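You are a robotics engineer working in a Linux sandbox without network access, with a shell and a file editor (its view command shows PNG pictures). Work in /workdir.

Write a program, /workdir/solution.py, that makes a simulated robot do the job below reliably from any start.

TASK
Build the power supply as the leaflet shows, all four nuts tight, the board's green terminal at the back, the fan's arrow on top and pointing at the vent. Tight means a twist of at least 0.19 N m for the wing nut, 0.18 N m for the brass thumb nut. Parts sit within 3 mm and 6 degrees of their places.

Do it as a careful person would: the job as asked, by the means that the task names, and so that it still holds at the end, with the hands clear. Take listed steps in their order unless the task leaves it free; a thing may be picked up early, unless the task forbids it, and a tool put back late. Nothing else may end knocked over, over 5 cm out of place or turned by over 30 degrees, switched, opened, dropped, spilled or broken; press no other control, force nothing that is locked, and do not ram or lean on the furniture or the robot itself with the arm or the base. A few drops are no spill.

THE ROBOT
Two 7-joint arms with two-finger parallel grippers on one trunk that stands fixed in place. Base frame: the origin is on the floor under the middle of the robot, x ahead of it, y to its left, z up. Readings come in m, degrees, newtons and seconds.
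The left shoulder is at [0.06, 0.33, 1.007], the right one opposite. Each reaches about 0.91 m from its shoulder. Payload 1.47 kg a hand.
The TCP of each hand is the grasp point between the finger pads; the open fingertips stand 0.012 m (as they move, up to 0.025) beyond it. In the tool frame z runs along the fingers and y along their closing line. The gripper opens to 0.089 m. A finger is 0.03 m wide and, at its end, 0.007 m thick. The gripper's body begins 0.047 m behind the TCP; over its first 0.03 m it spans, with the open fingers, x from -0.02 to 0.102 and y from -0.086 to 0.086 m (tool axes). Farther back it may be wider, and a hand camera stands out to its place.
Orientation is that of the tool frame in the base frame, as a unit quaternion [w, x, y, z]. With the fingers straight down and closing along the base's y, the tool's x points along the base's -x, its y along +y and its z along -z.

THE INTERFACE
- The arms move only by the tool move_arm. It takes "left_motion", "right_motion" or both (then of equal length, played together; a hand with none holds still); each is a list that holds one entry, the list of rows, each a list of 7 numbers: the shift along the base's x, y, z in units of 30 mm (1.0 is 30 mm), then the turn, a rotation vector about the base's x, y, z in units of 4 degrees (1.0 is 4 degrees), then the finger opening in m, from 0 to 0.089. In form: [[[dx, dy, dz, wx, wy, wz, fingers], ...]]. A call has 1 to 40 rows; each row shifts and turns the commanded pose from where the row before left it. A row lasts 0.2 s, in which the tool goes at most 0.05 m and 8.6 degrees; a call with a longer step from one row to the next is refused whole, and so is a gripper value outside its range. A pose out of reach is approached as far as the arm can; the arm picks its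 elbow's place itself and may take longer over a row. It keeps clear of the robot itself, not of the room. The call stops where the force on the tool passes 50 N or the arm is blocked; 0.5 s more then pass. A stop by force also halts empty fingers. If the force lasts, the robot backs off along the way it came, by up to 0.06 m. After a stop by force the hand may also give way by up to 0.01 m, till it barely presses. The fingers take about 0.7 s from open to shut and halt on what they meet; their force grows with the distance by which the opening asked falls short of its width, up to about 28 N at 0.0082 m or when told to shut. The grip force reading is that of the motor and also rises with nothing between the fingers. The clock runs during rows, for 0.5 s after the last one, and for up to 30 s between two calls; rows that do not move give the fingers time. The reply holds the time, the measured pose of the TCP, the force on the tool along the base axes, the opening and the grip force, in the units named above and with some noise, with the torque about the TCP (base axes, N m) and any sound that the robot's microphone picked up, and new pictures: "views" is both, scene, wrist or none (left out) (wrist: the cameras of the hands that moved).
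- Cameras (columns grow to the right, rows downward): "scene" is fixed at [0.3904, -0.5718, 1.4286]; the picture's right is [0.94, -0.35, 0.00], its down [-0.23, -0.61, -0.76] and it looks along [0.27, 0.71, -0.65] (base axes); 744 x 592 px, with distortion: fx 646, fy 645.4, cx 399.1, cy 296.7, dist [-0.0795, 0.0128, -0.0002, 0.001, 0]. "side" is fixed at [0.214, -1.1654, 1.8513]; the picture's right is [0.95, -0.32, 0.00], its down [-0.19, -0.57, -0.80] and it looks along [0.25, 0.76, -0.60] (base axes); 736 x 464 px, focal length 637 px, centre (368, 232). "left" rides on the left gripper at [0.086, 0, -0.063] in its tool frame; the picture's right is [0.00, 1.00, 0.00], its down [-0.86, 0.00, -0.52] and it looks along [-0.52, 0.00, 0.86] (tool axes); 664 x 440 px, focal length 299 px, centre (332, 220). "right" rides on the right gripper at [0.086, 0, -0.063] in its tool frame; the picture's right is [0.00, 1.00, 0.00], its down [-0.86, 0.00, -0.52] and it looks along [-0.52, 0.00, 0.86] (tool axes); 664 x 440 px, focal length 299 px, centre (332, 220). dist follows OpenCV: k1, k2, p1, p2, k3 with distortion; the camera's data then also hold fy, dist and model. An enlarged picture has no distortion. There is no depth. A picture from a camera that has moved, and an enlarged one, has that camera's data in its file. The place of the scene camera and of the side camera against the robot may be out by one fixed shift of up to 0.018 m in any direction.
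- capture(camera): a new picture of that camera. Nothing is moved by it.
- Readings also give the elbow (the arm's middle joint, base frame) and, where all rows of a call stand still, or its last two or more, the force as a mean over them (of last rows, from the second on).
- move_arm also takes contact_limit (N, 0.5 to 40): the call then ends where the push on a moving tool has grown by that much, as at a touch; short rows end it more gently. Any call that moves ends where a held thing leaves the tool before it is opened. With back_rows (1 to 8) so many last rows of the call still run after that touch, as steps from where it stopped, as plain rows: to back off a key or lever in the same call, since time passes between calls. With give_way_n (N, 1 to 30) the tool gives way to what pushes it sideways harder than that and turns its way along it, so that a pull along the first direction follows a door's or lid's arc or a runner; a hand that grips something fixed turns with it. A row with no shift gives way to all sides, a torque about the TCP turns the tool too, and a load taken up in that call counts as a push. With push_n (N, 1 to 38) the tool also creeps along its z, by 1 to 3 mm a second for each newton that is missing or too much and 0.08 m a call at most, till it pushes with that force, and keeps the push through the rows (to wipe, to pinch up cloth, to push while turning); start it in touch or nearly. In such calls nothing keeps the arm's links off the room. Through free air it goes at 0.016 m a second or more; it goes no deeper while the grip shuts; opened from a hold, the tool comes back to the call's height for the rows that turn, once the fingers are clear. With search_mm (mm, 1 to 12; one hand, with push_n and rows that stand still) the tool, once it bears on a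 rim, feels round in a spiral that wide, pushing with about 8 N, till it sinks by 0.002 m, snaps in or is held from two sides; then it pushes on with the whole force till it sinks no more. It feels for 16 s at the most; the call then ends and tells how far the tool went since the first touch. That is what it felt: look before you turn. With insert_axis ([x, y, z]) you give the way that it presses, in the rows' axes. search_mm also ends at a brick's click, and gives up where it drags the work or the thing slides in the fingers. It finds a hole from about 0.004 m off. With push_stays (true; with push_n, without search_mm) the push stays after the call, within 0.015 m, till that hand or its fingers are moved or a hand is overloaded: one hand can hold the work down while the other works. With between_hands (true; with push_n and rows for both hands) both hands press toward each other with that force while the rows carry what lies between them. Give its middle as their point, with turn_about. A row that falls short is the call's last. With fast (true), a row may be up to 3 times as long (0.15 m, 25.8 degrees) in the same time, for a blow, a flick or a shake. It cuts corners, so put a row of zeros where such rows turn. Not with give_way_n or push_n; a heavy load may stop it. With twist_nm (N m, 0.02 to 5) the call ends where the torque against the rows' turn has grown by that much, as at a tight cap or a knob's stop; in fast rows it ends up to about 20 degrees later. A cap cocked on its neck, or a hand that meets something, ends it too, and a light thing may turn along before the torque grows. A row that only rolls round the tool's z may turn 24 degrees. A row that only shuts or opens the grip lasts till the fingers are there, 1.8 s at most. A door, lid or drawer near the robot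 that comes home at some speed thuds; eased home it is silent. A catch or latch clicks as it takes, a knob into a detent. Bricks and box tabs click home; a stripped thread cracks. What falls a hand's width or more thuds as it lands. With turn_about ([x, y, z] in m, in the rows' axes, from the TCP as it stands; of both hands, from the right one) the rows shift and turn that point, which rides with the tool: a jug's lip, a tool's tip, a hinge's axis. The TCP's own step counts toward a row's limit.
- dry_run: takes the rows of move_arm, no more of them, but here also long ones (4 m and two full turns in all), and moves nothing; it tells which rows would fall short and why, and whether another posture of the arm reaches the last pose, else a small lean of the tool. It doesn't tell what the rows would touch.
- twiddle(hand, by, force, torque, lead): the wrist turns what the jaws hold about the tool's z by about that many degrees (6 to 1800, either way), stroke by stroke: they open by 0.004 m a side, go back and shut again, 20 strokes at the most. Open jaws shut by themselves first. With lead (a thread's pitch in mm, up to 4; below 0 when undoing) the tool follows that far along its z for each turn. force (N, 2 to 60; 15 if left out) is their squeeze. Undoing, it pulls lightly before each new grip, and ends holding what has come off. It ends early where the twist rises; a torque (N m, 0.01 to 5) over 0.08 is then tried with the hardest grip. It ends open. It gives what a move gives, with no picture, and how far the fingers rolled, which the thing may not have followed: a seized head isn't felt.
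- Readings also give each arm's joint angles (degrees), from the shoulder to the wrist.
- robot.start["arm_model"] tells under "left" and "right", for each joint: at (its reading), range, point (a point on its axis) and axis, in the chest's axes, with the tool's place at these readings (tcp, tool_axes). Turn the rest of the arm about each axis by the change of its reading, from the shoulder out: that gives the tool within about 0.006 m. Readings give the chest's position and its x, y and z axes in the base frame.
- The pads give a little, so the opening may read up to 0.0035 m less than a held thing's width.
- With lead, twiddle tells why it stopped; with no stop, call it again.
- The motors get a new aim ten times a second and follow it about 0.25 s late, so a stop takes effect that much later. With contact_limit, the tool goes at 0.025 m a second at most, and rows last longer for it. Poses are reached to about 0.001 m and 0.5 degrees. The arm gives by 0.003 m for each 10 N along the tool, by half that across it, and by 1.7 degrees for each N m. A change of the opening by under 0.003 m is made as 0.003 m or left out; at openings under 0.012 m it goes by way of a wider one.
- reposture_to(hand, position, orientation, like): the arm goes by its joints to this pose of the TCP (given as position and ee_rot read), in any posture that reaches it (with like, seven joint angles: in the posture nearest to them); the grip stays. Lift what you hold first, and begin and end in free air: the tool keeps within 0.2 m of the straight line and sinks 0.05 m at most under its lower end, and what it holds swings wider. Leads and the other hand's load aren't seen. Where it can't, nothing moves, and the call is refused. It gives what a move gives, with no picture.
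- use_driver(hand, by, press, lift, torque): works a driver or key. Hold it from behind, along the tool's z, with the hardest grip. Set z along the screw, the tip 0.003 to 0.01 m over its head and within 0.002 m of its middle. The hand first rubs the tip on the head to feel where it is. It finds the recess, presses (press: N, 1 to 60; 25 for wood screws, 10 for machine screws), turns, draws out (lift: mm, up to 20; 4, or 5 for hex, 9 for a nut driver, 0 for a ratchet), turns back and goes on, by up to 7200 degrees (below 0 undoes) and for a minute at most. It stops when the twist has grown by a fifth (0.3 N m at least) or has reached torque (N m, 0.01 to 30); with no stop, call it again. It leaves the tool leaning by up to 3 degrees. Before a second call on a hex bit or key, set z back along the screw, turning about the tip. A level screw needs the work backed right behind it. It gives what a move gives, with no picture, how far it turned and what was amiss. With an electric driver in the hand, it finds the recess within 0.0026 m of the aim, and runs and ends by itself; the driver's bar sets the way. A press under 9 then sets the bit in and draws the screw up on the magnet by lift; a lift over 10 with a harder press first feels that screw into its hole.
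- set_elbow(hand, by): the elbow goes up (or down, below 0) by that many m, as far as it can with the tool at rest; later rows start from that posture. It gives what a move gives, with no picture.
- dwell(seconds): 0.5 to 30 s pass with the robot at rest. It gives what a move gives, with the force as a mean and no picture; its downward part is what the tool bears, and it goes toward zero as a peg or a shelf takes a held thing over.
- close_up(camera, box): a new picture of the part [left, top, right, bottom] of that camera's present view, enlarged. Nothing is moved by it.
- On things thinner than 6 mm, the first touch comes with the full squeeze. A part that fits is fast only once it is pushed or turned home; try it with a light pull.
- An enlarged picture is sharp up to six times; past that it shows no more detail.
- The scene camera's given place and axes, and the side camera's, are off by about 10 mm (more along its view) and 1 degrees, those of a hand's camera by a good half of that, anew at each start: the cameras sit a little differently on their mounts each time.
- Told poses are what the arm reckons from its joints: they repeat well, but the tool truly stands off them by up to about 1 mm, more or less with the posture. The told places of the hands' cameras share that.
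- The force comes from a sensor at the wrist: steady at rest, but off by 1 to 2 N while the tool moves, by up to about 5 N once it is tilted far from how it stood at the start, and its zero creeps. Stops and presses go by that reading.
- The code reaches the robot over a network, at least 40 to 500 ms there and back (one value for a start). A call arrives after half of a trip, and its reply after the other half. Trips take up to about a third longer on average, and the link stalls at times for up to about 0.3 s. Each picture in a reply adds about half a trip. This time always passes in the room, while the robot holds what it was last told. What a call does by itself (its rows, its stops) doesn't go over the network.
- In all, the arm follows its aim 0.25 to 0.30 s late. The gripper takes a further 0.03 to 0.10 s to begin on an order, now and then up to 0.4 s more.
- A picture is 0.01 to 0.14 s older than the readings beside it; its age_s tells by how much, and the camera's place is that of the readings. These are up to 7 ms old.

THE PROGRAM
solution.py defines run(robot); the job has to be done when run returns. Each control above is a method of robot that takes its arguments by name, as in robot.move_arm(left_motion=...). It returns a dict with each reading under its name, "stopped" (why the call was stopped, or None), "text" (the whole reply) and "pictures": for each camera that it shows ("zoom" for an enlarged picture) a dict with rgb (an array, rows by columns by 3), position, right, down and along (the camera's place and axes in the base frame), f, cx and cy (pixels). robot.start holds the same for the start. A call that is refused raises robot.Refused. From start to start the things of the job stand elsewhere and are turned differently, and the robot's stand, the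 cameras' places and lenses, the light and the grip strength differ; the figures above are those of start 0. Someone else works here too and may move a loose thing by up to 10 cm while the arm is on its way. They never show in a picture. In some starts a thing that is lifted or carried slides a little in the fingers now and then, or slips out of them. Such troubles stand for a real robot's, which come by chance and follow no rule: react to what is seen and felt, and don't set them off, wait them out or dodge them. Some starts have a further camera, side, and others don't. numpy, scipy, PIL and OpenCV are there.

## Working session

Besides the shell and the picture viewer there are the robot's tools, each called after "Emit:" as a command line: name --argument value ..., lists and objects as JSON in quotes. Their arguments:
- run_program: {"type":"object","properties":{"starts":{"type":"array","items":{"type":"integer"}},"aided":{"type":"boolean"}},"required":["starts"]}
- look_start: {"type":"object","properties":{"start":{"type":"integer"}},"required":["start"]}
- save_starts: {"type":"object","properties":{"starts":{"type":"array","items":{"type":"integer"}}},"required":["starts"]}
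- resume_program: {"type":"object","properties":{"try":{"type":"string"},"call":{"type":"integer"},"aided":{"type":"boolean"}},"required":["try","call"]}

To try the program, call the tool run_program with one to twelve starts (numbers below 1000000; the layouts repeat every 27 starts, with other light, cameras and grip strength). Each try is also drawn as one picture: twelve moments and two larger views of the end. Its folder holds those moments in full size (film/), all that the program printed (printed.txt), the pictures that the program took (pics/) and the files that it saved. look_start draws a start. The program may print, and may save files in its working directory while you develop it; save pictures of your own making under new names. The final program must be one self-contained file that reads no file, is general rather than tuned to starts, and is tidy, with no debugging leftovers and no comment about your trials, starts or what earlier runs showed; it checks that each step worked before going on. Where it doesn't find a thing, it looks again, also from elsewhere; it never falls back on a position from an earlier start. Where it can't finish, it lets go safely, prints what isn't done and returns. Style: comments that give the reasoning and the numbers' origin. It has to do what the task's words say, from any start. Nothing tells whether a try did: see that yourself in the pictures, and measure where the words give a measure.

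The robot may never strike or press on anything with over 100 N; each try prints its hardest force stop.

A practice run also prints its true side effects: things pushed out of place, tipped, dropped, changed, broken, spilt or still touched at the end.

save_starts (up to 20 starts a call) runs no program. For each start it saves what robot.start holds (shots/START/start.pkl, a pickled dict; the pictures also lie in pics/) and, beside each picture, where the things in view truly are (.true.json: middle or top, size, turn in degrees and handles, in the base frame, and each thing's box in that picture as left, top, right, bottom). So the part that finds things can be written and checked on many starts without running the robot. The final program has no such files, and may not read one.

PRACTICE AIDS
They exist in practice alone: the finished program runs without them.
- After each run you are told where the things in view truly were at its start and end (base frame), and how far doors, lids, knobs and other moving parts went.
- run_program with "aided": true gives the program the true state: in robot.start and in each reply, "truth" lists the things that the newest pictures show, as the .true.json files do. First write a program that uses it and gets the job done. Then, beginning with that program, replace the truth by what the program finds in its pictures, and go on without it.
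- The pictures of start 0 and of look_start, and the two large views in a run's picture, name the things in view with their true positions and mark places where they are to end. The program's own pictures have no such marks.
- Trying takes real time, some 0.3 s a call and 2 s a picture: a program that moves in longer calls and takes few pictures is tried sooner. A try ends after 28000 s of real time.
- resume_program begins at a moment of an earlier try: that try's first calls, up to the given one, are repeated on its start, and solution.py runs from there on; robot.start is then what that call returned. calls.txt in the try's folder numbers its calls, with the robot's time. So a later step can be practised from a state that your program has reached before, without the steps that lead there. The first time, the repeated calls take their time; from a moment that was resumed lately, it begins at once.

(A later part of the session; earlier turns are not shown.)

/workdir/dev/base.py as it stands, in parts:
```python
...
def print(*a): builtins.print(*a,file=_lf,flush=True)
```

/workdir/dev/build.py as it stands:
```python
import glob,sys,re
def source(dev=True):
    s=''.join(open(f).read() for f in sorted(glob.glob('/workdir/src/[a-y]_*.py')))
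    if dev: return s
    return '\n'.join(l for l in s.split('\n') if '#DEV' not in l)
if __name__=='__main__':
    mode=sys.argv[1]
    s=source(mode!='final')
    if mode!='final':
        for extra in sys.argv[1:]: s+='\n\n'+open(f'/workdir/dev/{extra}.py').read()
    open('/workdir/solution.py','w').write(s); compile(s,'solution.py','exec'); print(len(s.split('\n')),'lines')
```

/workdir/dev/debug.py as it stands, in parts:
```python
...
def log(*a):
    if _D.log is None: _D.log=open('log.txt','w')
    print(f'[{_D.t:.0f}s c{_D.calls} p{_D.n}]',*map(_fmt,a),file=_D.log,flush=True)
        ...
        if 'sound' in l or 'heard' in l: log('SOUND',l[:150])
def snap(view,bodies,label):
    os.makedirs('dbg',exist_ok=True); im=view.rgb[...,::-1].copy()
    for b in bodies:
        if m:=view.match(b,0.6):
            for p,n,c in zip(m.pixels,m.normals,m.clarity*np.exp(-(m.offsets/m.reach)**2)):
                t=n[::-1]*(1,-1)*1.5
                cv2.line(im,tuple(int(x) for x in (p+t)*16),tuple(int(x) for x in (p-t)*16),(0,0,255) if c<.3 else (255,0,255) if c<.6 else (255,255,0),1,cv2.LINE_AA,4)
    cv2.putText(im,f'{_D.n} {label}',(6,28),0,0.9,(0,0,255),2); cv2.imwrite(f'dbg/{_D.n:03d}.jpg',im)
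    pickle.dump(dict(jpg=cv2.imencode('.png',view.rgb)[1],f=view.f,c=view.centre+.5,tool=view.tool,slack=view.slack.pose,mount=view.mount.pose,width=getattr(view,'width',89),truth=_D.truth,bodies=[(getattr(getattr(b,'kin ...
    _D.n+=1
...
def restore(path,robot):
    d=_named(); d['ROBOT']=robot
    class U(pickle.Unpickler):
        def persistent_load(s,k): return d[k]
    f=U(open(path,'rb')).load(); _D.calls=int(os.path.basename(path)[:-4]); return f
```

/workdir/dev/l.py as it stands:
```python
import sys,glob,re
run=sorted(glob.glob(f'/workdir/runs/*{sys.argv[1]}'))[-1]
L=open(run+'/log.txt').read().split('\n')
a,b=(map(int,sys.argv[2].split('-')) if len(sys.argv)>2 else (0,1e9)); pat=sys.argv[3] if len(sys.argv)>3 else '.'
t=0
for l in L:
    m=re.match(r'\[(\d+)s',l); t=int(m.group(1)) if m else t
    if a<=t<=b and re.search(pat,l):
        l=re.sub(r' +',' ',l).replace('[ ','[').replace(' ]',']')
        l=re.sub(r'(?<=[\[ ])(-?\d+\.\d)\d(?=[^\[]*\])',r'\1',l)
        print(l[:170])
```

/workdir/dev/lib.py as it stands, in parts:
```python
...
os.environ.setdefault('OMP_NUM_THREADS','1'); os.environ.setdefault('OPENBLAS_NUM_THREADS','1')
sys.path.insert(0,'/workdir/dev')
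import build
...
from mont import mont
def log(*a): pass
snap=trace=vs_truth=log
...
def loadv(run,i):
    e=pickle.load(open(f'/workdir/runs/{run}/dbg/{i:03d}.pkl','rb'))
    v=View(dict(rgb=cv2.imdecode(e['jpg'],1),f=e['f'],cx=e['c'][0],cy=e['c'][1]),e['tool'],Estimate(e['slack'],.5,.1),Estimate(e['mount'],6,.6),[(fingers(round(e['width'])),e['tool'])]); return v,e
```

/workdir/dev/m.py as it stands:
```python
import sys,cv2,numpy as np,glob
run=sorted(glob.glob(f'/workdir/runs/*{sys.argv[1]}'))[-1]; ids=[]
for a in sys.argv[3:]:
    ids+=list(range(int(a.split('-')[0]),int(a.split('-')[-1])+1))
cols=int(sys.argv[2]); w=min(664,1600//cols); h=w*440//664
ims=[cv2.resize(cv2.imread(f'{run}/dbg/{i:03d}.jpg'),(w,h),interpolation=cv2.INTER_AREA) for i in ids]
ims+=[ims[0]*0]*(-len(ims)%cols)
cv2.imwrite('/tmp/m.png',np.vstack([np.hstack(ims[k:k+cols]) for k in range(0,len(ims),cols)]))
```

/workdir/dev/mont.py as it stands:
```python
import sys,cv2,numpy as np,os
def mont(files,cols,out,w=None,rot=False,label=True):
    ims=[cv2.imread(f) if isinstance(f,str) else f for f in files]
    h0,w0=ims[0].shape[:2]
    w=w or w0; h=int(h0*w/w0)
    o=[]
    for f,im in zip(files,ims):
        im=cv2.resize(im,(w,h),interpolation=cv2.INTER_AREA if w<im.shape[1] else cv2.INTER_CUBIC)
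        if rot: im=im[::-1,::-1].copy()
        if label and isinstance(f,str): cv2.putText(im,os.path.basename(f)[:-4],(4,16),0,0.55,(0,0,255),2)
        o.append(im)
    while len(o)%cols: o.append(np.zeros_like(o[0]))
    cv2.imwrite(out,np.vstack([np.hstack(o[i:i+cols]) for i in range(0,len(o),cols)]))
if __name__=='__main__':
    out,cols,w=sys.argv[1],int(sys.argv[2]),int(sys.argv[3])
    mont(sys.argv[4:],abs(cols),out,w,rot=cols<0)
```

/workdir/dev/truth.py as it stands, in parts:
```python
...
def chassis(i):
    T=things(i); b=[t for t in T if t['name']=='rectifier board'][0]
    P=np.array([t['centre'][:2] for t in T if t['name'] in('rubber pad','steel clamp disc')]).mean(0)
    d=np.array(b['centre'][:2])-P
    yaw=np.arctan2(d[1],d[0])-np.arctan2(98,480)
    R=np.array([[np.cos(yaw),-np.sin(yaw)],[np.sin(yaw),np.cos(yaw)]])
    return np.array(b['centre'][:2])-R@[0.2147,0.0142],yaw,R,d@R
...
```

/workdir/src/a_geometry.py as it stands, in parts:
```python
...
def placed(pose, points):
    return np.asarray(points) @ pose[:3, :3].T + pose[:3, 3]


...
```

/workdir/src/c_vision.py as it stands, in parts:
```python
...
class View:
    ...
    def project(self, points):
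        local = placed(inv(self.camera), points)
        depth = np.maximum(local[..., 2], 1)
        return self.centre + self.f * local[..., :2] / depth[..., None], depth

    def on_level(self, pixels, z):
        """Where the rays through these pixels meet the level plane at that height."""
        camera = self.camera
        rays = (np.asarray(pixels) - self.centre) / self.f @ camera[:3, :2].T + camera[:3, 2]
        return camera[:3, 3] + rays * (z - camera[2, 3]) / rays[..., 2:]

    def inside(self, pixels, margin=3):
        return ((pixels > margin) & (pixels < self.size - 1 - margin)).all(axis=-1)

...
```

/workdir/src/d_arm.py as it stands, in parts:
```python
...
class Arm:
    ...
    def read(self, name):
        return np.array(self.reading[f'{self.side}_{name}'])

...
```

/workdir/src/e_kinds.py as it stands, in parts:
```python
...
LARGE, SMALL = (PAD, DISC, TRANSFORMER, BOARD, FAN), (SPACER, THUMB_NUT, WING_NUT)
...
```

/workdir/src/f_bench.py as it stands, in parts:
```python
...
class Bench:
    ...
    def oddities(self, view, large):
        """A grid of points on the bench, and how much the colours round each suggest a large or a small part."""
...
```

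```bash
cd /workdir; python dev/l.py 015_start0 | sed 's/stopped in row/SR/' | cut -c1-140; grep ':0\.\|:-0\.' runs/015_start0/log.txt; tail -22 runs/015_start0/log.txt | head -16 | cut -c1-150;  cut -c1-90 /tmp/top.txt | head -16
```

```text
[475s c290 p0] slack says [0.0 0.4 0.1]
[475s c290 p0] nut says [-0.0 0.4 5.9] (0.81 104.03)
[480s c293 p1] lower [-0.2 0.1 0.1] [-0.8 0.8 -0.5] None
[486s c295 p1] stroke 240.42 w 23.20 [-1.3 1.4 -0.8] 0.03 [-0.8 0.6 -0.2] 0.01 
[494s c297 p1] stroke 480.43 w 23.20 [-0.5 1.1 -0.2] 0.03 [-0.3 1.3 -0.2] -0.02 
[501s c299 p1] stroke 720.70 w 23.20 [-0.9 1.4 0.2] 0.01 [-0.6 1.3 0.2] 0.00 
[508s c301 p1] stroke 960.80 w 23.20 [-1.2 0.4 0.7] 0.02 [0. 0.9 -0.3] 0.02 
[516s c303 p1] stroke 1200.91 w 23.20 [-1.6 0.4 0.4] 0.03 [-0.2 0.7 0.1] 0.01 
[523s c305 p1] stroke 1441.18 w 23.20 [-0.3 0.2 0.] 0.02 [-0.3 0.9 0.1] -0.02 
[530s c307 p1] stroke 1681.19 w 23.20 [-1.6 1. 0.1] 0.02 [-1.2 1.3 -0.2] -0.03 
[539s c309 p1] stroke 1921.04 w 23.20 [-1.7 0. 0.4] 0.03 [-2. 1.7 2.1] 0.07 
[553s c311 p1] stroke 2161.31 w 23.20 [-1.3 1.3 2.4] 0.03 [-5. 2.8 4.] 0.03 
[559s c313 p1] stroke 2162.50 w 23.20 [-2.6 -0.1 2.3] 0.02 [-1.6 0.1 0.9] -0.10 SR 2 (left hand): the torque grew by the amount asked; the c
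[560s c314 p1] open -0.00 [-1.2 1. 0.1]
[562s c315 p1] shut -0.04 [-2. 0.9 0.9]
[585s c340 p1] 3.8:0.21 6.8:0.24 9.5:0.24 12.6:0.29 15.7:0.32 18.8:0.28 21.6:0.26 24.5:0.23 27.9:0.12 30.9:0.16 33.7:0.11 36.9:0.08 39.9:0.0
[587s c341 p1] open 0.00
[597s c350 p1] 75.3:-0.04 74.5:-0.15 73.6:-0.17 72.6:-0.23 71.6:-0.26 70.9:-0.26 69.7:-0.27 68.9:-0.30
[597s c350 p1] time_s: 597.1
left_position: [0.647, 0.06, 0.817]
left_ee_rot: [0.0, 0.98, 0.49, 0.0]
left_ft_force: [-0.1, 0.3, -6.0]
left_torque: [-0.0, -0.2, -0.3]
left_gripper_width: 0.0232
left_gripper_force: 27.9
left_joint angles: [33.8, 51.5, -12.5, 68.8, 11.2, 60.8, 70.0]
left_elbow: [0.23, 0.14, 1.19]
right_position: [0.401, -0.402, 1.001]
right_ee_rot: [0.05, 0.96, -0.12, 0.11]
right_ft_force: [-0.5, 0.3, 0.4]
right_torque: [-0.0, -0.0, -0.0]
right_gripper_width: 0.0887
right_gripper_force: 0.1
right_joint angles: [-22.4, -37.7, 0.1, 146.2, -0.1, 51.4, 0.2]
right_elbow: [-0.07, -0.27, 1.21]
left joints allow a turn about the tool's z of: [270.0, -120.0]
chest position: [0.00
[604s c355 p2] TRUE[-0.9 -0.5 7.] t0 y2.0
[610s c360 p2] slack says [-0.7 0.5 -0.4]
[610s c360 p2] nut says [-0.6 0.4 6.0] (0.69 105.47)
[619s c366 p3] lower [0.5 -0.1 -0.3] [-1.9 -0.2 -0.2] None
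[624s c368 p3] stroke 54.79 w 23.60 [-1.8 2. 0.] -0.09 [-1.9 0.2 0.] 0.12 SR 8 (left hand): the torque grew by the amount asked; the command
[630s c370 p3] stroke 109.00 w 23.20 [-0.7 0.3 0.3] -0.07 [-1.9 0.2 0.1] 0.10 SR 8 (left hand): the torque grew by the amount asked; the com
[636s c372 p3] stroke 157.87 w 23.60 [-1. 1. 0.1] -0.10 [-1.8 0.3 0.3] 0.10 SR 8 (left hand): the torque grew by the amount asked; the comma
[642s c374 p3] stroke 204.03 w 23.90 [-0.8 1.3 0.6] -0.10 [-1.8 -0.4 0.] 0.08 SR 7 (left hand): the torque grew by the amount asked; the com
[648s c376 p3] stroke 255.89 w 23.20 [-1.4 1.7 0.5] -0.11 [-1.7 0.9 -0.1] 0.13 SR 8 (left hand): the torque grew by the amount asked; the co
[654s c378 p3] stroke 298.66 w 23.60 [-1.2 0.7 -0.2] -0.07 [-2.1 -0.8 -0.2] 0.11 SR 7 (left hand): the torque grew by the amount asked; the 
[659s c380 p3] stroke 351.69 w 23.60 [-2.3 3. -0.6] -0.11 [-2.1 0.1 -0.1] 0.11 SR 8 (left hand): the torque grew by the amount asked; the co
[666s c382 p3] stroke 412.92 w 23.20 [-1.1 1. 0.2] -0.06 [-2.5 -0.6 -0.3] 0.18 SR 9 (left hand): the torque grew by the amount asked; the co
[672s c384 p3] stroke 458.98 w 23.20 [-1.3 1. -0.1] -0.10 [-2.2 -0.1 -0.2] 0.07 SR 7 (left hand): the torque grew by the amount asked; the c
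[678s c386 p3] stroke 515.89 w 23.90 [-1.2 0. 0.3] -0.08 [-2.6 -1.2 -0.1] 0.15 SR 9 (left hand): the torque grew by the amount asked; the co
[684s c388 p3] stroke 569.12 w 23.90 [-1.5 3. 0.2] -0.10 [-2. 0.2 0.2] 0.12 SR 8 (left hand): the torque grew by the amount asked; the comma
[690s c390 p3] stroke 616.14 w 23.60 [-1.8 1.8 1.2] -0.12 [-1.9 0.3 0.2] 0.07 SR 7 (left hand): the torque grew by the amount asked; the com
[696s c392 p3] stroke 663.40 w 23.60 [-0.7 1. 0.] -0.09 [-2.4 -0.7 0.1] 0.14 SR 7 (left hand): the torque grew by the amount asked; the comm
[702s c394 p3] stroke 719.44 w 23.60 [-1.5 1.5 0.7] -0.08 [-1.7 0.7 -0.3] 0.12 SR 8 (left hand): the torque grew by the amount asked; the co
[708s c396 p3] stroke 773.37 w 23.60 [-3.4 2.3 0.2] -0.09 [-2.2 0. 0.4] 0.14 SR 8 (left hand): the torque grew by the amount asked; the comm
[715s c398 p3] stroke 836.67 w 23.20 [-1.4 1.2 0.1] -0.07 [-1.8 0.4 0.3] 0.14 SR 9 (left hand): the torque grew by the amount asked; the com
[721s c400 p3] stroke 891.74 w 23.20 [-1.2 1.5 0.6] -0.08 [-2.1 -0.1 0.] 0.12 SR 8 (left hand): the torque grew by the amount asked; the com
[727s c402 p3] stroke 940.53 w 23.20 [0.6 1.2 0.3] -0.09 [-2.4 -0.1 0.2] 0.11 SR 7 (left hand): the torque grew by the amount asked; the com
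[733s c404 p3] stroke 982.18 w 23.90 [-1.7 1.9 0.4] -0.10 [-2.5 0.7 0.2] 0.08 SR 7 (left hand): the torque grew by the amount asked; the com
[739s c406 p3] stroke 1037.95 w 23.20 [-1.2 1.4 0.9] -0.07 [-1.4 -1.7 0.3] 0.13 SR 9 (left hand): the torque grew by the amount asked; the c
[745s c408 p3] stroke 1091.51 w 23.60 [-1. 0.2 0.4] -0.09 [-2.8 -1.3 0.3] 0.16 SR 8 (left hand): the torque grew by the amount asked; the co
[750s c410 p3] stroke 1125.30 w 23.90 [-1.2 1.1 0.5] -0.10 [-2. -0.3 0.4] 0.02 SR 5 (left hand): the torque grew by the amount asked; the co
[757s c412 p3] stroke 1187.29 w 23.60 [-2.1 1.7 0.3] -0.06 [-3.2 -0.9 0.2] 0.21 SR 9 (left hand): the torque grew by the amount asked; the c
[764s c414 p3] stroke 1249.56 w 23.20 [-0.9 1.5 0.5] -0.06 [-1.7 -0.3 0.3] 0.14 SR 9 (left hand): the torque grew by the amount asked; the c
[769s c416 p3] stroke 1284.60 w 23.20 [-1. 0.4 0.3] -0.10 [-2. -0.6 0.1] 0.05 SR 6 (left hand): the torque grew by the amount asked; the com
[776s c418 p3] stroke 1359.81 w 23.20 [-2.1 1.3 0.9] -0.07 [-2.5 -0.1 0.] 0.21 SR 10 (left hand): the torque grew by the amount asked; the c
[782s c420 p3] stroke 1410.31 w 23.90 [-1.5 2.4 0.8] -0.08 [-1.4 -0.1 0.4] 0.13 SR 8 (left hand): the torque grew by the amount asked; the c
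[789s c422 p3] stroke 1466.48 w 23.60 [-1.6 1.5 1.] -0.11 [-2. -0.5 0.6] 0.15 SR 8 (left hand): the torque grew by the amount asked; the com
[795s c424 p3] stroke 1526.83 w 23.20 [-1.2 0. 1.3] -0.10 [-1.2 -1.5 0.6] 0.15 SR 10 (left hand): the torque grew by the amount asked; the c
[796s c425 p3] open 0.17 [-2.3 -1.1 0.7]
[798s c426 p3] shut 0.15 [-2.2 -1. 0.7]
[823s c451 p3] 63.4:0.20 66.3:0.18 69.0:0.18 72.5:0.24 75.4:0.22 78.1:0.20 81.2:0.20 84.2:0.22 87.3:0.18 90.3:0.24 93.0:0.23 96.0:0.24 97.7:
[825s c452 p3] open 0.21
[834s c461 p3] 101.8:0.23 100.8:0.25 99.9:0.25 98.8:0.24 97.9:0.23 96.9:0.23 96.1:0.24 95.3:0.25
[834s c461 p3] time_s: 834.3
left_position: [0.783, -0.097, 0.896]
left_ee_rot: [0.12, 0.71, -0.63, 0.15]
left_ft_force: [0.7, -5.9, 0.2]
left_torque: [-0.0, -0.3, 0.2]
left_gripper_width: 0.0232
left_gripper_force: 27.7
left_joint angles: [6.3, 69.7, 31.8, 47.2, -2.2, 54.3, -68.8]
left_elbow: [0.361, 0.21, 1.07]
right_position: [0.399, -0.401, 1.097]
right_ee_rot: [0.05, 0.96, -0.12, 0.11]
right_ft_force: [0.1, 0.8, 0.4]
right_torque: [-0.0, 0.0, -0.0]
right_gripper_width: 0.0887
right_gripper_force: 0.1
right_joint angles: [-22.3, -37.7, 0.0, 146.2, -0.2, 51.4, 0.3]
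right_elbow: [-0.069, -0.278, 1.21]
left joints allow a turn about the tool's z of: [120.0, -260.0]
chest position:
[842s c466 p4] TRUE[-8.8 -0.3 9.] t0 y49.0
[842s c466 p4] cpu 3.29 real 2855.26
[585s c340 p1] 3.8:0.21 6.8:0.24 9.5:0.24 12.6:0.29 15.7:0.32 18.8:0.28 21.6:0.26 24.5:0.23 27.9:0.12 30.9:0.16 33.7:0.11 36.9:0.08 39.9:0.09 42.8:0.20 45.5:0.27 48.8:0.30 51.6:0.27 54.7:0.23 57.7:0.20 60.8:0.15 63.9:0.13 67.3:0.06 69.9:0.09 72.8:0.17 75.7:0.25
[597s c350 p1] 75.3:-0.04 74.5:-0.15 73.6:-0.17 72.6:-0.23 71.6:-0.26 70.9:-0.26 69.7:-0.27 68.9:-0.30
[823s c451 p3] 63.4:0.20 66.3:0.18 69.0:0.18 72.5:0.24 75.4:0.22 78.1:0.20 81.2:0.20 84.2:0.22 87.3:0.18 90.3:0.24 93.0:0.23 96.0:0.24 97.7:0.28 98.1:0.24 98.2:0.22 98.6:0.21 99.4:0.24 100.2:0.28 100.6:0.25 100.8:0.24 101.3:0.22 101.3:0.24 101.8:0.26 102.4:0.26 102.7:0.24
[834s c461 p3] 101.8:0.23 100.8:0.25 99.9:0.25 98.8:0.24 97.9:0.23 96.9:0.23 96.1:0.24 95.3:0.25
[834s c461 p3] 101.8:0.23 100.8:0.25 99.9:0.25 98.8:0.24 97.9:0.23 96.9:0.23 96.1:0.24 95.3:0.25
[834s c461 p3] time_s: 834.3
left_position: [0.7483, -0.0097, 0.8096]
left_ee_rot: [0.172, 0.711, -0.653, 0.195]
left_ft_force: [0.7, -5.9, 0.2]
left_torque: [-0.01, -0.39, 0.2]
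left_gripper_width: 0.0232
left_gripper_force: 27.7
left_joint angles: [6.3, 69.7, 31.8, 47.2, -2.2, 54.3, -68.8]
left_elbow: [0.3461, 0.271, 1.067]
right_position: [0.3999, -0.4701, 1.0297]
right_ee_rot: [0.035, 0.966, -0.192, 0.171]
right_ft_force: [0.1, 0.8, 0.4]
right_torque: [-0.09, 0.01, -0.03]
right_gripper_width: 0.0887
right_gripper_force: 0.1
  PID USER      PR  NI    VIRT    RES    SHR S  %CPU  %MEM     TIME+ COMMAND
    1 root      10 -10   64868  12976   9968 S   0.0   0.3   0:24.85 process_a+
    2 root      20   0       0      0      0 S   0.0   0.0   0:00.00 kthreadd
    3 root      20   0       0      0      0 S   0.0   0.0   0:00.00 pool_work+
    4 root       0 -20       0      0      0 I   0.0   0.0   0:00.00 kworker/R+
    5 root       0 -20       0      0      0 I   0.0   0.0   0:00.00 kworker/R+
    6 root       0 -20       0      0      0 I   0.0   0.0   0:00.00 kworker/R+
--
  PID USER      PR  NI    VIRT    RES    SHR S  %CPU  %MEM     TIME+ COMMAND
 1041 root      20   0   21476  15760   5540 S   0.5   0.4   0:28.80 python3.13
  438 root      20   0       0      0      0 I   0.2   0.0   0:16.25 kdamond.0
    1 root      10 -10   64868  12976   9968 S   0.2   0.3   0:24.98 process_a+
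 1888 agent     20   0  399256  88304  46976 S   0.1   2.2   0:00.56 python3.13
   41 root      20   0       0      0      0 S   0.0   0.0   0:00.34 kcompactd0
 1558 root      20   0       0      0      0 I   0.0   0.0   0:00.29 kworker/0+
--
```

```bash
cd /workdir && ls -l --time-style=full-iso runs/015_start0/dbg/*.jpg runs/015_start0/*.txt runs/015_start0/film.png | awk '{print $7,$9}'; grep -n "^c30[7-9]\|^c31[0-6]" runs/015_start0/trace.txt | cut -c1-170; for i in 000 040 060 080 100 120 140 160; do ls -l --time-style=full-iso runs/014_start0/dbg/$i.jpg | awk '{print $7,$9}'; done; grep "^c4[34][0-9]" runs/015_start0/trace.txt | cut -c1-150 | sed -n '1~3p'; grep "^c3[123][0-9]" runs/015_start0/trace.txt | cut -c1-130 | sed -n '8~2p'
```

```text
00:00:00.000000000 runs/015_start0/calls.txt
22:09:55.600069054 runs/015_start0/dbg/000.jpg
22:26:21.625600124 runs/015_start0/dbg/001.jpg
22:26:32.696873232 runs/015_start0/dbg/002.jpg
22:46:53.652558905 runs/015_start0/dbg/003.jpg
00:00:00.000000000 runs/015_start0/film.png
22:46:53.663519921 runs/015_start0/log.txt
21:59:17.904991016 runs/015_start0/printed.txt
22:46:52.947537774 runs/015_start0/trace.txt
18:c307 530.3 l move 11 [665.   35.7 801.7] err [ 0.1  0.2 -2.7] w23.2 F [-1.2  1.3 -0.2] T [-0.1  -0.13 -0.03] [ 15  52  18  69 -16  61 -88] 
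19:c308 534.5 l move 15 [665.2  35.5 801.5] err [ 0.3 -0.  -2.9] w23.2 F [-1.7  0.   0.4] T [-0.07 -0.15  0.03] [ 42  54 -26  68  24  63 133] 
20:c309 538.7 l move 11 [664.9  35.8 800.8] err [ 0.   0.3 -2.9] w23.2 F [-2.   1.7  2.1] T [-0.16 -0.14  0.07] [ 14  52  18  69 -17  61 -87] 
21:c310 543.0 l move 15 [664.8  35.6 801.2] err [-0.1  0.1 -2.5] w23.2 F [-1.3  1.3  2.4] T [-0.12 -0.16  0.03] [ 42  54 -26  69  23  62 133] 
22:c311 553.0 l move 30 [664.4  35.7 800.8] err [-0.5  0.2 -2.2] w23.2 F [-5.   2.8  4. ] T [-0.14 -0.2   0.03] [ 16  52  17  69 -15  61 -89] 
23:c312 557.7 l move 15 [664.9  34.8 801.3] err [ 0.  -0.7 -1.7] w23.2 F [-2.6 -0.1  2.3] T [-0.15 -0.24  0.02] [ 42  54 -25  68  23  62 133] 
24:c313 558.8 l move 30 [664.8  35.  801.3] err [-0.1 -0.5 -1.7] w23.2 F [-1.6  0.1  0.9] T [-0.11 -0.25 -0.1 ] [ 41  54 -25  68  23  62 132] stopped in row 2 (left hand)
25:c314 560.1 l move 2 [664.8  35.  801.2] err [ 0.   0.  -0.1] w31.9 F [-1.2  1.   0.1] T [-0.15 -0.16  0.  ] [ 41  54 -25  68  23  62 132] 
26:c315 561.5 l move 2 [664.8  35.  801.3] err [0. 0. 0.] w23.2 F [-2.   0.9  0.9] T [-0.05 -0.11 -0.04] [ 41  54 -25  68  23  62 132] 
27:c316 562.5 l move 1 [664.7  35.1 801.3] err [-0.2 -0.4 -1.7] w23.2 F [ 0.2 -0.4 -3.5] T [-0.13 -0.18  0.21] [ 41  54 -24  68  22  62 130] 
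20:58:49.530909235 runs/014_start0/dbg/000.jpg
21:02:59.403600234 runs/014_start0/dbg/040.jpg
21:08:34.480020886 runs/014_start0/dbg/060.jpg
21:13:19.113188182 runs/014_start0/dbg/080.jpg
21:19:56.852980199 runs/014_start0/dbg/100.jpg
21:25:38.117957953 runs/014_start0/dbg/120.jpg
21:31:52.166544298 runs/014_start0/dbg/140.jpg
21:39:18.090224275 runs/014_start0/dbg/160.jpg
c430 802.4 l move 1 [756.3 -11.  809.6] err [-0.1  0.1 -0.3] w23.2 F [-2.4 -1.3  0.2] T [ 0.18 -0.33  0.23] [  6  62  27  64  -4  36 -44] 
c433 805.2 l move 1 [756.6 -10.8 809.7] err [-0.2  0.1 -0.2] w23.2 F [-3.4 -0.7  0. ] T [ 0.28 -0.31  0.19] [  6  66  31  56  -5  44 -53] 
c436 808.1 l move 1 [757.2 -10.9 809.5] err [-0.1 -0.1 -0.4] w23.2 F [-3.3 -1.3  0.2] T [ 0.26 -0.27  0.23] [  6  71  33  45  -5  53 -63] 
c439 810.9 l move 1 [757.  -11.  809.6] err [-0.7 -0.2 -0.3] w23.2 F [ 1.4 -3.2 -2.1] T [ 0.16 -0.37  0.28] [ 12  82  34  22  -5  68 -71] 
c442 813.9 l move 1 [755.2 -11.5 809.7] err [-3.  -0.7 -0.2] w23.2 F [ 1.8 -3.4  0.6] T [ 0.22 -0.37  0.21] [ 13  83  34  19  -5  69 -72] 
c445 816.7 l move 1 [751.9 -11.3 809.6] err [-6.7 -0.4 -0.3] w23.2 F [ 3.4 -7.   0.3] T [ 0.05 -0.38  0.22] [ 12  82  34  22  -6  69 -74] 
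c448 819.7 l move 1 [750.8 -10.8 809.8] err [-8.3  0.3 -0.1] w23.2 F [ 3.3 -7.1  0.2] T [ 0.06 -0.39  0.2 ] [ 13  82  34  21  -6  70 -74] 
c317 563.5 l move 1 [664.7  35.2 801.3] err [-0.2 -0.3 -1.7] w23.2 F [-1.5  0.2 -4.2] T [-0.1  -0.27  0.24] [ 41  53 -24  68  22  
c319 565.3 l move 1 [664.4  35.7 801.4] err [-0.5  0.2 -1.6] w23.2 F [-1.8  0.9 -4.3] T [-0.1  -0.12  0.29] [ 40  53 -23  68  21  
c321 567.2 l move 1 [664.4  35.5 801.4] err [-0.5 -0.  -1.6] w23.6 F [-1.7  1.  -3.1] T [-0.19 -0.16  0.28] [ 39  53 -22  68  20  
c323 569.1 l move 1 [664.4  35.8 801.4] err [-0.5  0.3 -1.6] w23.9 F [-1.7  0.5 -4.6] T [-0.07 -0.25  0.23] [ 39  53 -21  68  19  
c325 571.0 l move 1 [664.3  35.5 801.4] err [-0.6 -0.  -1.6] w23.9 F [-1.7  0.3 -4.9] T [-0.18 -0.18  0.16] [ 38  52 -20  69  18  
c327 572.9 l move 1 [664.3  35.2 801.4] err [-0.6 -0.3 -1.6] w23.6 F [-4.3  1.2 -3.7] T [-0.11 -0.14  0.08] [ 37  53 -18  68  17  
c329 574.8 l move 1 [664.2  35.4 801.5] err [-0.7 -0.1 -1.5] w23.2 F [-3.2 -1.  -4. ] T [-0.14 -0.12  0.2 ] [ 37  52 -17  68  16  
c331 576.7 l move 1 [664.4  35.8 801.5] err [-0.5  0.3 -1.5] w23.6 F [-5.8  0.8 -2.1] T [-0.11 -0.17  0.3 ] [ 36  52 -16  68  15  
c333 578.6 l move 1 [664.6  36.4 801.5] err [-0.3  0.9 -1.5] w23.9 F [-4.1  0.1 -4.2] T [-0.09 -0.03  0.23] [ 35  52 -15  69  14  
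c335 580.5 l move 1 [664.8  36.5 801.6] err [-0.1  1.  -1.4] w23.9 F [-1.3  2.7 -5. ] T [-0.09 -0.17  0.15] [ 35  52 -14  69  13  
c337 582.3 l move 1 [664.   35.4 801.6] err [-0.9 -0.1 -1.4] w23.6 F [-2.1  0.9 -5.2] T [-0.16 -0.24  0.06] [ 34  52 -13  69  11  
c339 584.2 l move 1 [664.1  35.5 801.7] err [-0.8 -0.  -1.3] w23.2 F [-3.6  0.9 -4.8] T [-0.09 -0.13  0.17] [ 34  51 -12  69  11  
```

```bash
cd /workdir && grep "^c29[2-9]\|^c30[0-3]\|^c36[6-9]\|^c37[0-3]\|^c42[0-4]" runs/015_start0/trace.txt | cut -c1-150; grep -h "stopped in" runs/015_start0/log.txt | head -1 | cut -c1-400
```

```text
c292 478.6 l move 4 [664.9  35.6 815. ] err [ 0.   0.1 -0. ] w31.5 F [-0.9  1.  -0.1] T [-0.14 -0.13  0.  ] [29 50 -5 68  4 62 22] 
c293 480.3 l move 5 [664.6  35.7 809.2] err [-0.3  0.2  0.2] w31.5 F [-0.8  0.8 -0.5] T [-0.11 -0.11  0.  ] [29 51 -5 68  4 62 22] 
c294 483.3 l move 10 [665.   35.8 808.8] err [ 0.1  0.3 -0.2] w23.2 F [-1.3  1.4 -0.8] T [-0.19 -0.12  0.03] [ 41  53 -25  68  23  63 133] 
c295 486.2 l move 11 [665.1  35.8 808.2] err [ 0.2  0.3 -0.2] w23.2 F [-0.8  0.6 -0.2] T [-0.08 -0.12  0.01] [ 15  52  17  68 -16  62 -88] 
c296 490.5 l move 15 [665.2  35.6 807.8] err [ 0.3  0.1 -0.6] w23.2 F [-0.5  1.1 -0.2] T [-0.1  -0.14  0.03] [ 41  53 -25  68  22  63 134] 
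c297 493.5 l move 11 [665.2  36.  806.8] err [ 0.3  0.5 -0.9] w23.2 F [-0.3  1.3 -0.2] T [-0.14 -0.14 -0.02] [ 15  52  18  68 -16  62 -88] 
c298 498.1 l move 15 [665.1  35.8 806.8] err [ 0.2  0.3 -0.9] w23.2 F [-0.9  1.4  0.2] T [-0.15 -0.14  0.01] [ 42  54 -27  68  24  64 133] 
c299 501.0 l move 11 [664.9  35.7 805.9] err [ 0.   0.2 -1.1] w23.2 F [-0.6  1.3  0.2] T [-0.13 -0.09  0.  ] [ 15  52  18  68 -16  62 -88] 
c300 505.4 l move 15 [665.1  35.5 805.8] err [ 0.2 -0.  -1.2] w23.2 F [-1.2  0.4  0.7] T [-0.12 -0.11  0.02] [ 42  54 -26  68  24  63 133] 
c301 508.4 l move 11 [665.1  35.9 805.1] err [ 0.2  0.4 -1.3] w23.2 F [ 0.   0.9 -0.3] T [-0.1  -0.07  0.02] [ 15  52  18  68 -17  62 -88] 
c302 512.7 l move 15 [665.1  35.6 804.6] err [ 0.2  0.1 -1.8] w23.2 F [-1.6  0.4  0.4] T [-0.08 -0.12  0.03] [ 42  54 -26  68  23  63 133] 
c303 515.6 l move 11 [664.9  35.8 803.7] err [ 0.   0.3 -2. ] w23.2 F [-0.2  0.7  0.1] T [-0.14 -0.08  0.01] [ 14  52  19  68 -17  62 -88] 
c366 618.7 l move 5 [755.7 -12.5 813.8] err [ 0.2 -0.1  0.3] w31.5 F [-1.9 -0.2 -0.2] T [ 0.03 -0.26  0.07] [26 54  1 74  0 23 -1] 
c367 621.5 l move 9 [754.9 -14.4 814. ] err [ 0.  -0.1 -0.2] w23.6 F [-1.8  2.   0. ] T [-0.06 -0.13 -0.08] [ 44  61 -25  63   0  37  46] 
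c368 624.1 l move 10 [755.6 -11.8 813.9] err [-0.9 -0.8 -0.1] w23.6 F [-1.9  0.2  0. ] T [ 0.14 -0.25  0.12] [ 15  56  15  71   0  26 -24] stopped in 
c369 627.5 l move 11 [754.7 -14.4 814.4] err [-0.2 -0.1  0.4] w23.2 F [-0.7  0.3  0.3] T [-0.09 -0.13 -0.07] [ 44  61 -25  63   0  37  47] 
c370 630.1 l move 10 [755.5 -11.6 813.8] err [-1.  -0.6 -0. ] w23.2 F [-1.9  0.2  0.1] T [ 0.07 -0.29  0.1 ] [ 15  56  15  72  -1  26 -23] stopped in 
c371 633.5 l move 11 [754.9 -14.  814.3] err [0.  0.3 0.4] w23.6 F [-1.   1.   0.1] T [-0.16 -0.13 -0.1 ] [ 44  61 -24  63   0  37  47] 
c372 635.8 l move 10 [755.4 -11.9 814.1] err [-1.1 -0.9  0.4] w23.6 F [-1.8  0.3  0.3] T [ 0.14 -0.24  0.1 ] [ 18  55  11  73  -1  24 -16] stopped in 
c373 639.2 l move 11 [754.2 -14.4 813.5] err [-0.7 -0.1 -0.2] w23.9 F [-0.8  1.3  0.6] T [-0.15 -0.07 -0.09] [ 44  61 -24  63  -1  37  47] 
c420 782.2 l move 10 [755.4 -11.8 810.3] err [-1.1 -0.8  0.1] w23.9 F [-1.4 -0.1  0.4] T [ 0.08 -0.22  0.13] [ 16  56  14  72  -4  25 -17] stopped in 
c421 786.0 l move 11 [754.6 -14.3 810.3] err [-0.3 -0.   0. ] w23.9 F [-1.6  1.5  1. ] T [-0.12 -0.12 -0.1 ] [ 43  61 -23  63  -3  37  48] 
c422 788.7 l move 10 [755.3 -11.5 810. ] err [-1.2 -0.5 -0. ] w23.6 F [-2.  -0.5  0.6] T [ 0.16 -0.2   0.14] [ 13  57  17  71  -4  26 -24] stopped in 
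c423 792.5 l move 12 [754.4 -14.4 809.9] err [-0.5 -0.1 -0.2] w23.6 F [-1.2  0.   1.3] T [-0.06 -0.11 -0.1 ] [ 44  61 -23  63  -2  37  48] 
c424 795.2 l move 10 [755.8 -11.3 809.6] err [-0.7 -0.3 -0.3] w23.2 F [-1.2 -1.5  0.6] T [ 0.1  -0.27  0.14] [ 11  58  20  70  -4  28 -29] stopped in 
[559s c313 p1] stroke 2162.50 w 23.20 [-2.6 -0.1  2.3] 0.02 [-1.6  0.1  0.9] -0.10 stopped in row 2 (left hand): the torque grew by the amount asked; the commanded pose is now the measured one
```

```bash
cd /workdir && python dev/l.py 014_start2 55-140 'examine' | cut -c1-100; python dev/l.py 014_start2 140-700 'True spacer|TROUBLE' | cut -c1-100;  python - <<'E'
import pickle,glob,re
L=open('/workdir/runs/014_start2/log.txt').read()
used={int(x) for x in re.findall(r' p(\d+)\]',L)}
print([i for i in range(40) if i not in used])
E
```

```text
[68s c37 p17] examine True transformer 0.69 97.29 [-414.1 -36.5 2.0] tilt 17.71 0 TRUE[0.3 -0.6 2.6]
[68s c38 p18] examine False transformer 0.35 6.50 [-202.9 -214.1 15.4] tilt 84.89 0 
[68s c39 p19] examine False fan 0.42 11.25 [-232.3 -219.3 11.8] tilt 17.69 0 
[85s c44 p21] examine False fan 0.45 36.59 [96. -185.9 22.0] tilt 4.63 0 
[85s c45 p22] examine False steel disc 0.25 -13.31 [42.3 -217.9 3.0] tilt 0.14 10.70 
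[85s c46 p23] examine True thumb nut 0.88 63.46 [113.1 -140.8 -1.7] tilt 0.77 0 TRUE[1.4 -1.2 0.4] t
[85s c47 p24] examine True thumb nut 0.83 55.66 [34.2 -213.2 -13.1] tilt 0.17 0 TRUE[1.1 -1.8 -0.2] 
[104s c54 p26] examine True board 0.86 418.73 [215.7 15.7 20.3] tilt 0.32 12.20 TRUE[0.2 1.3 -0.7] t
[104s c55 p27] examine True spacer 0.99 57.77 [294.0 -1.5 -1.6] tilt 0.05 0 TRUE[-0.1 1.4 0.2] t0 y3
[104s c56 p28] examine True spacer 1.00 50.55 [171.5 -117.6 -1.6] tilt 0.09 0 TRUE[-0.2 0.8 0.3] t0 
[116s c61 p30] examine False thumb nut 0.39 6.00 [365.2 27.0 3.2] tilt 89.98 0 
[116s c62 p31] examine False thumb nut 0.40 7.40 [346.3 45.8 3.2] tilt 89.96 0 
[116s c63 p32] examine True spacer 0.99 46.52 [350.9 -217.6 -13.0] tilt 0.02 0 TRUE[0.4 0.6 -0.3] t0
[116s c64 p33] examine False thumb nut 0.50 18.75 [387.6 42.2 3.1] tilt 90.01 0 
[125s c67 p35] examine True fan 0.94 139.23 [346.1 39.5 21.6] tilt 0.17 0 TRUE[-0. 0.1 -0.] t0 y158.
[136s c72 p37] examine False transformer 0.26 -13.15 [331.9 60.5 21.6] tilt 90.50 0 
[142s c74 p38] examine True spacer 1.00 48.70 [170.9 -117.7 -1.5] tilt 0.14 0 TRUE[-0.1 0.3 0.2] t0 
[179s c98 p43] examine True spacer 1.00 48.72 [292.9 -1.7 -1.6] tilt 0.11 0 TRUE[0.2 0.3 0.2] t0 y33
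[219s c123 p48] examine True spacer 1.00 49.69 [350.5 -217.4 -13.1] tilt 0.04 0 TRUE[0.3 0.3 -0.2] t
[403s c229 p90] examine True spacer 1.00 52.49 [326.1 100.9 -1.6] tilt 0.09 0 TRUE[-0.2 0.7 0.3] t0 
[425s c237 p92] examine True spacer 1.00 49.19 [325.9 100.2 -1.6] tilt 0.17 0 TRUE[0.5 0.5 0.2] t0 y
[1, 10, 16, 20, 25, 29, 34, 36]
```

```bash
cd /workdir && python dev/m.py 014_start2 3 25 29 34 36 89 90
```

```text
(no output)
```

View /tmp/m.png

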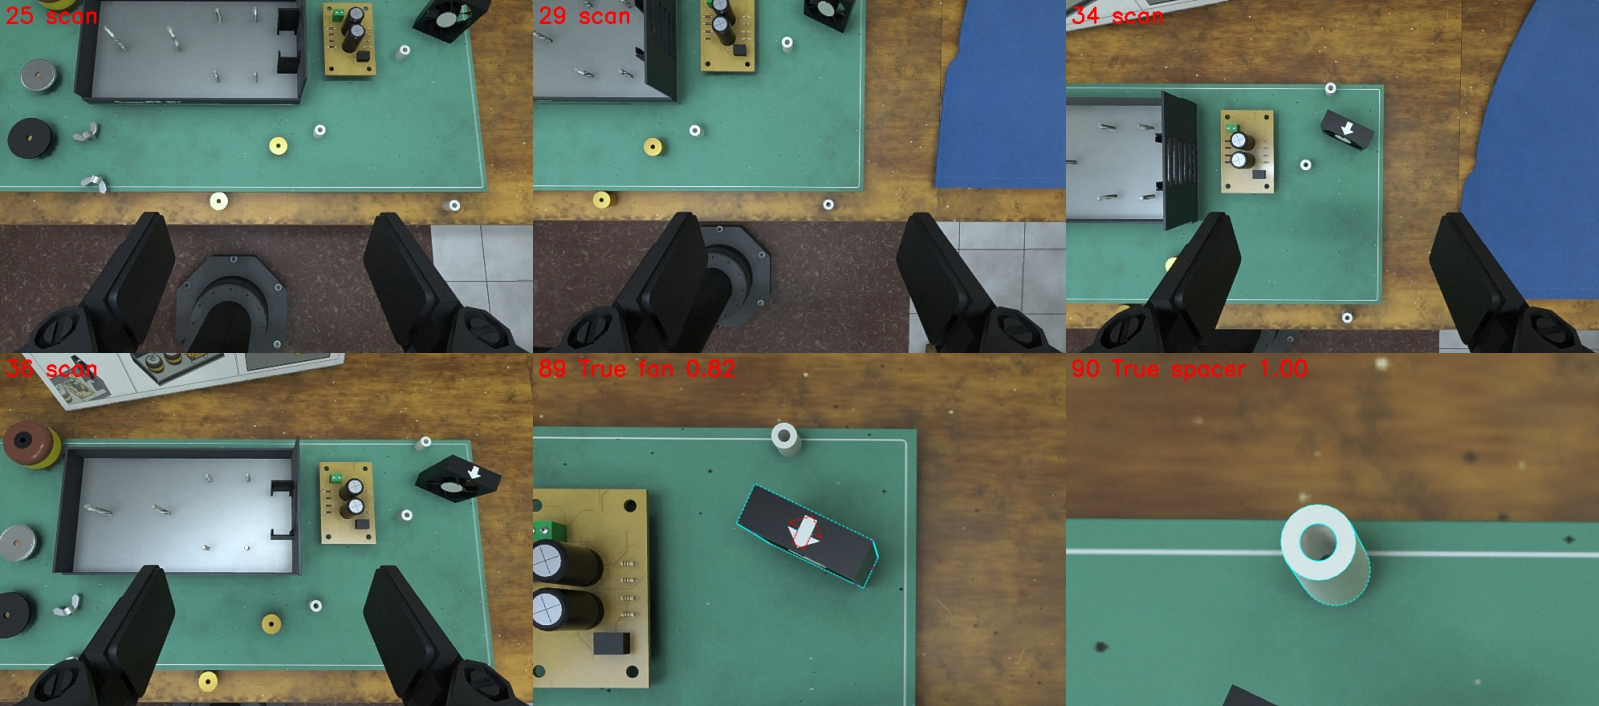

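```bash
cd /workdir && cat > /tmp/o.py <<'E'
import sys; sys.path.insert(0,'/workdir/dev')
from lib import *
import lib,re
exec(open('/workdir/dev/debug.py').read().replace("def log(","def _log(").replace("def snap(","def _snap("),lib.__dict__)
for run in ('014_start0','014_start2','014_start8'):
    ck=min(glob.glob(f'/workdir/runs/{run}/ck/*.pkl'),key=lambda p:int(os.path.basename(p)[:-4])); f=lib.restore(ck,None); B=f.bench
    used={int(x) for x in re.findall(r' p(\d+)\]',open(f'/workdir/runs/{run}/log.txt').read())}
    B.loose=[p for p in B.loose if p.kind in LARGE]
    for i in [i for i in range(38) if i not in used][:8]:
        v,e=loadv(run,i); grid,odd=B.oddities(v,False); c=v.on_level(np.array([332,178.]),752)
        odd[norm(grid-c,axis=-1)>238]=0; odd[~v.inside(v.project(grid)[0],23)]=0; o=[]
        for t in e['truth']:
            p=np.array(t['centre'])*1000; m=norm(grid-p,axis=-1)<25
            if t['size'][0]<.04 and norm(p-c)<220 and v.inside(v.project(p)[0],30): o.append(f"{t['name'][0]}{odd[m].max():.2f}")
            odd[m]=0
        print(run[-1],i,*o,'| false',odd.max().round(2),placed(inv(B.chassis.pose),grid.reshape(-1,3)[odd.argmax()]).round())
E
python /tmp/o.py
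```

```text
0 1 w0.68 w0.64 | false 0.21 [116.  55.   3.]
0 12 | false 0.41 [-150.   65.   -5.]
0 16 w0.63 | false 0.22 [-498. -243.  -18.]
0 19 w0.62 w0.70 b0.85 | false 0.13 [-102. -219.  -18.]
0 24 n0.70 n0.73 n0.72 w0.69 b0.82 b0.93 | false 0.16 [-102. -219.  -18.]
0 30 n0.67 n0.73 n0.69 n0.74 b0.98 | false 0.11 [  98. -151.   -5.]Traceback (most recent call last):
  File "/tmp/o.py", line 14, in <module>
    if t['size'][0]<.04 and norm(p-c)<220 and v.inside(v.project(p)[0],30): o.append(f"{t['name'][0]}{odd[m].max():.2f}")
                                                                                                      ~~~~~~~~~~^^
    return umr_maximum(a, axis, None, out, keepdims, initial, where)
ValueError: zero-size array to reduction operation maximum which has no identity
```

```bash
cd /workdir && sed -i 's/odd\[m\].max()/odd[m].max(initial=0)/' /tmp/o.py && python /tmp/o.py | tail -18
```

```text
0 31 n0.73 n0.69 n0.73 c0.00 | false 0.22 [282. 123. -18.]
0 37 n0.75 c0.00 w0.00 b0.95 b0.98 | false 0.22 [242. 123. -18.]
2 1 w0.70 w0.52 | false 0.33 [-116. -205.  -17.]
2 10 | false 0.13 [-424.  151.  -17.]
2 16 w0.75 w0.52 | false 0.2 [-106. -207.  -17.]
2 20 w0.67 w0.45 b0.61 b0.99 | false 0.17 [-104. -221.  -17.]
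2 25 n0.77 b0.57 b0.98 | false 0.17 [ 304. -229.  -17.]
2 29 n0.78 n0.61 n0.77 b0.99 | false 0.1 [  90. -135.   -5.]
2 34 n0.72 n0.17 n0.00 c0.00 | false 0.14 [396. 119. -17.]
2 36 n0.78 n0.75 b0.98 | false 0.1 [178.  33.  -5.]
8 1 n0.27 w0.70 | false 0.29 [126.  55.   3.]
8 12 | false 0.18 [-408. -141.  -18.]
8 15 w0.70 | false 0.28 [-504. -243.  -18.]
8 19 n0.67 w0.67 w0.59 b0.99 | false 0.18 [-144. -243.  -18.]
8 23 n0.61 w0.67 w0.65 b0.98 b0.87 | false 0.18 [-100. -221.  -18.]
8 28 n0.54 n0.88 n0.72 c0.00 b0.96 | false 0.09 [ 108. -243.  -18.]
8 32 n0.61 c0.00 | false 0.13 [394. 119. -18.]
8 33 n0.25 n0.75 b0.98 b0.98 | false 0.22 [ -4. 123. -18.]
```

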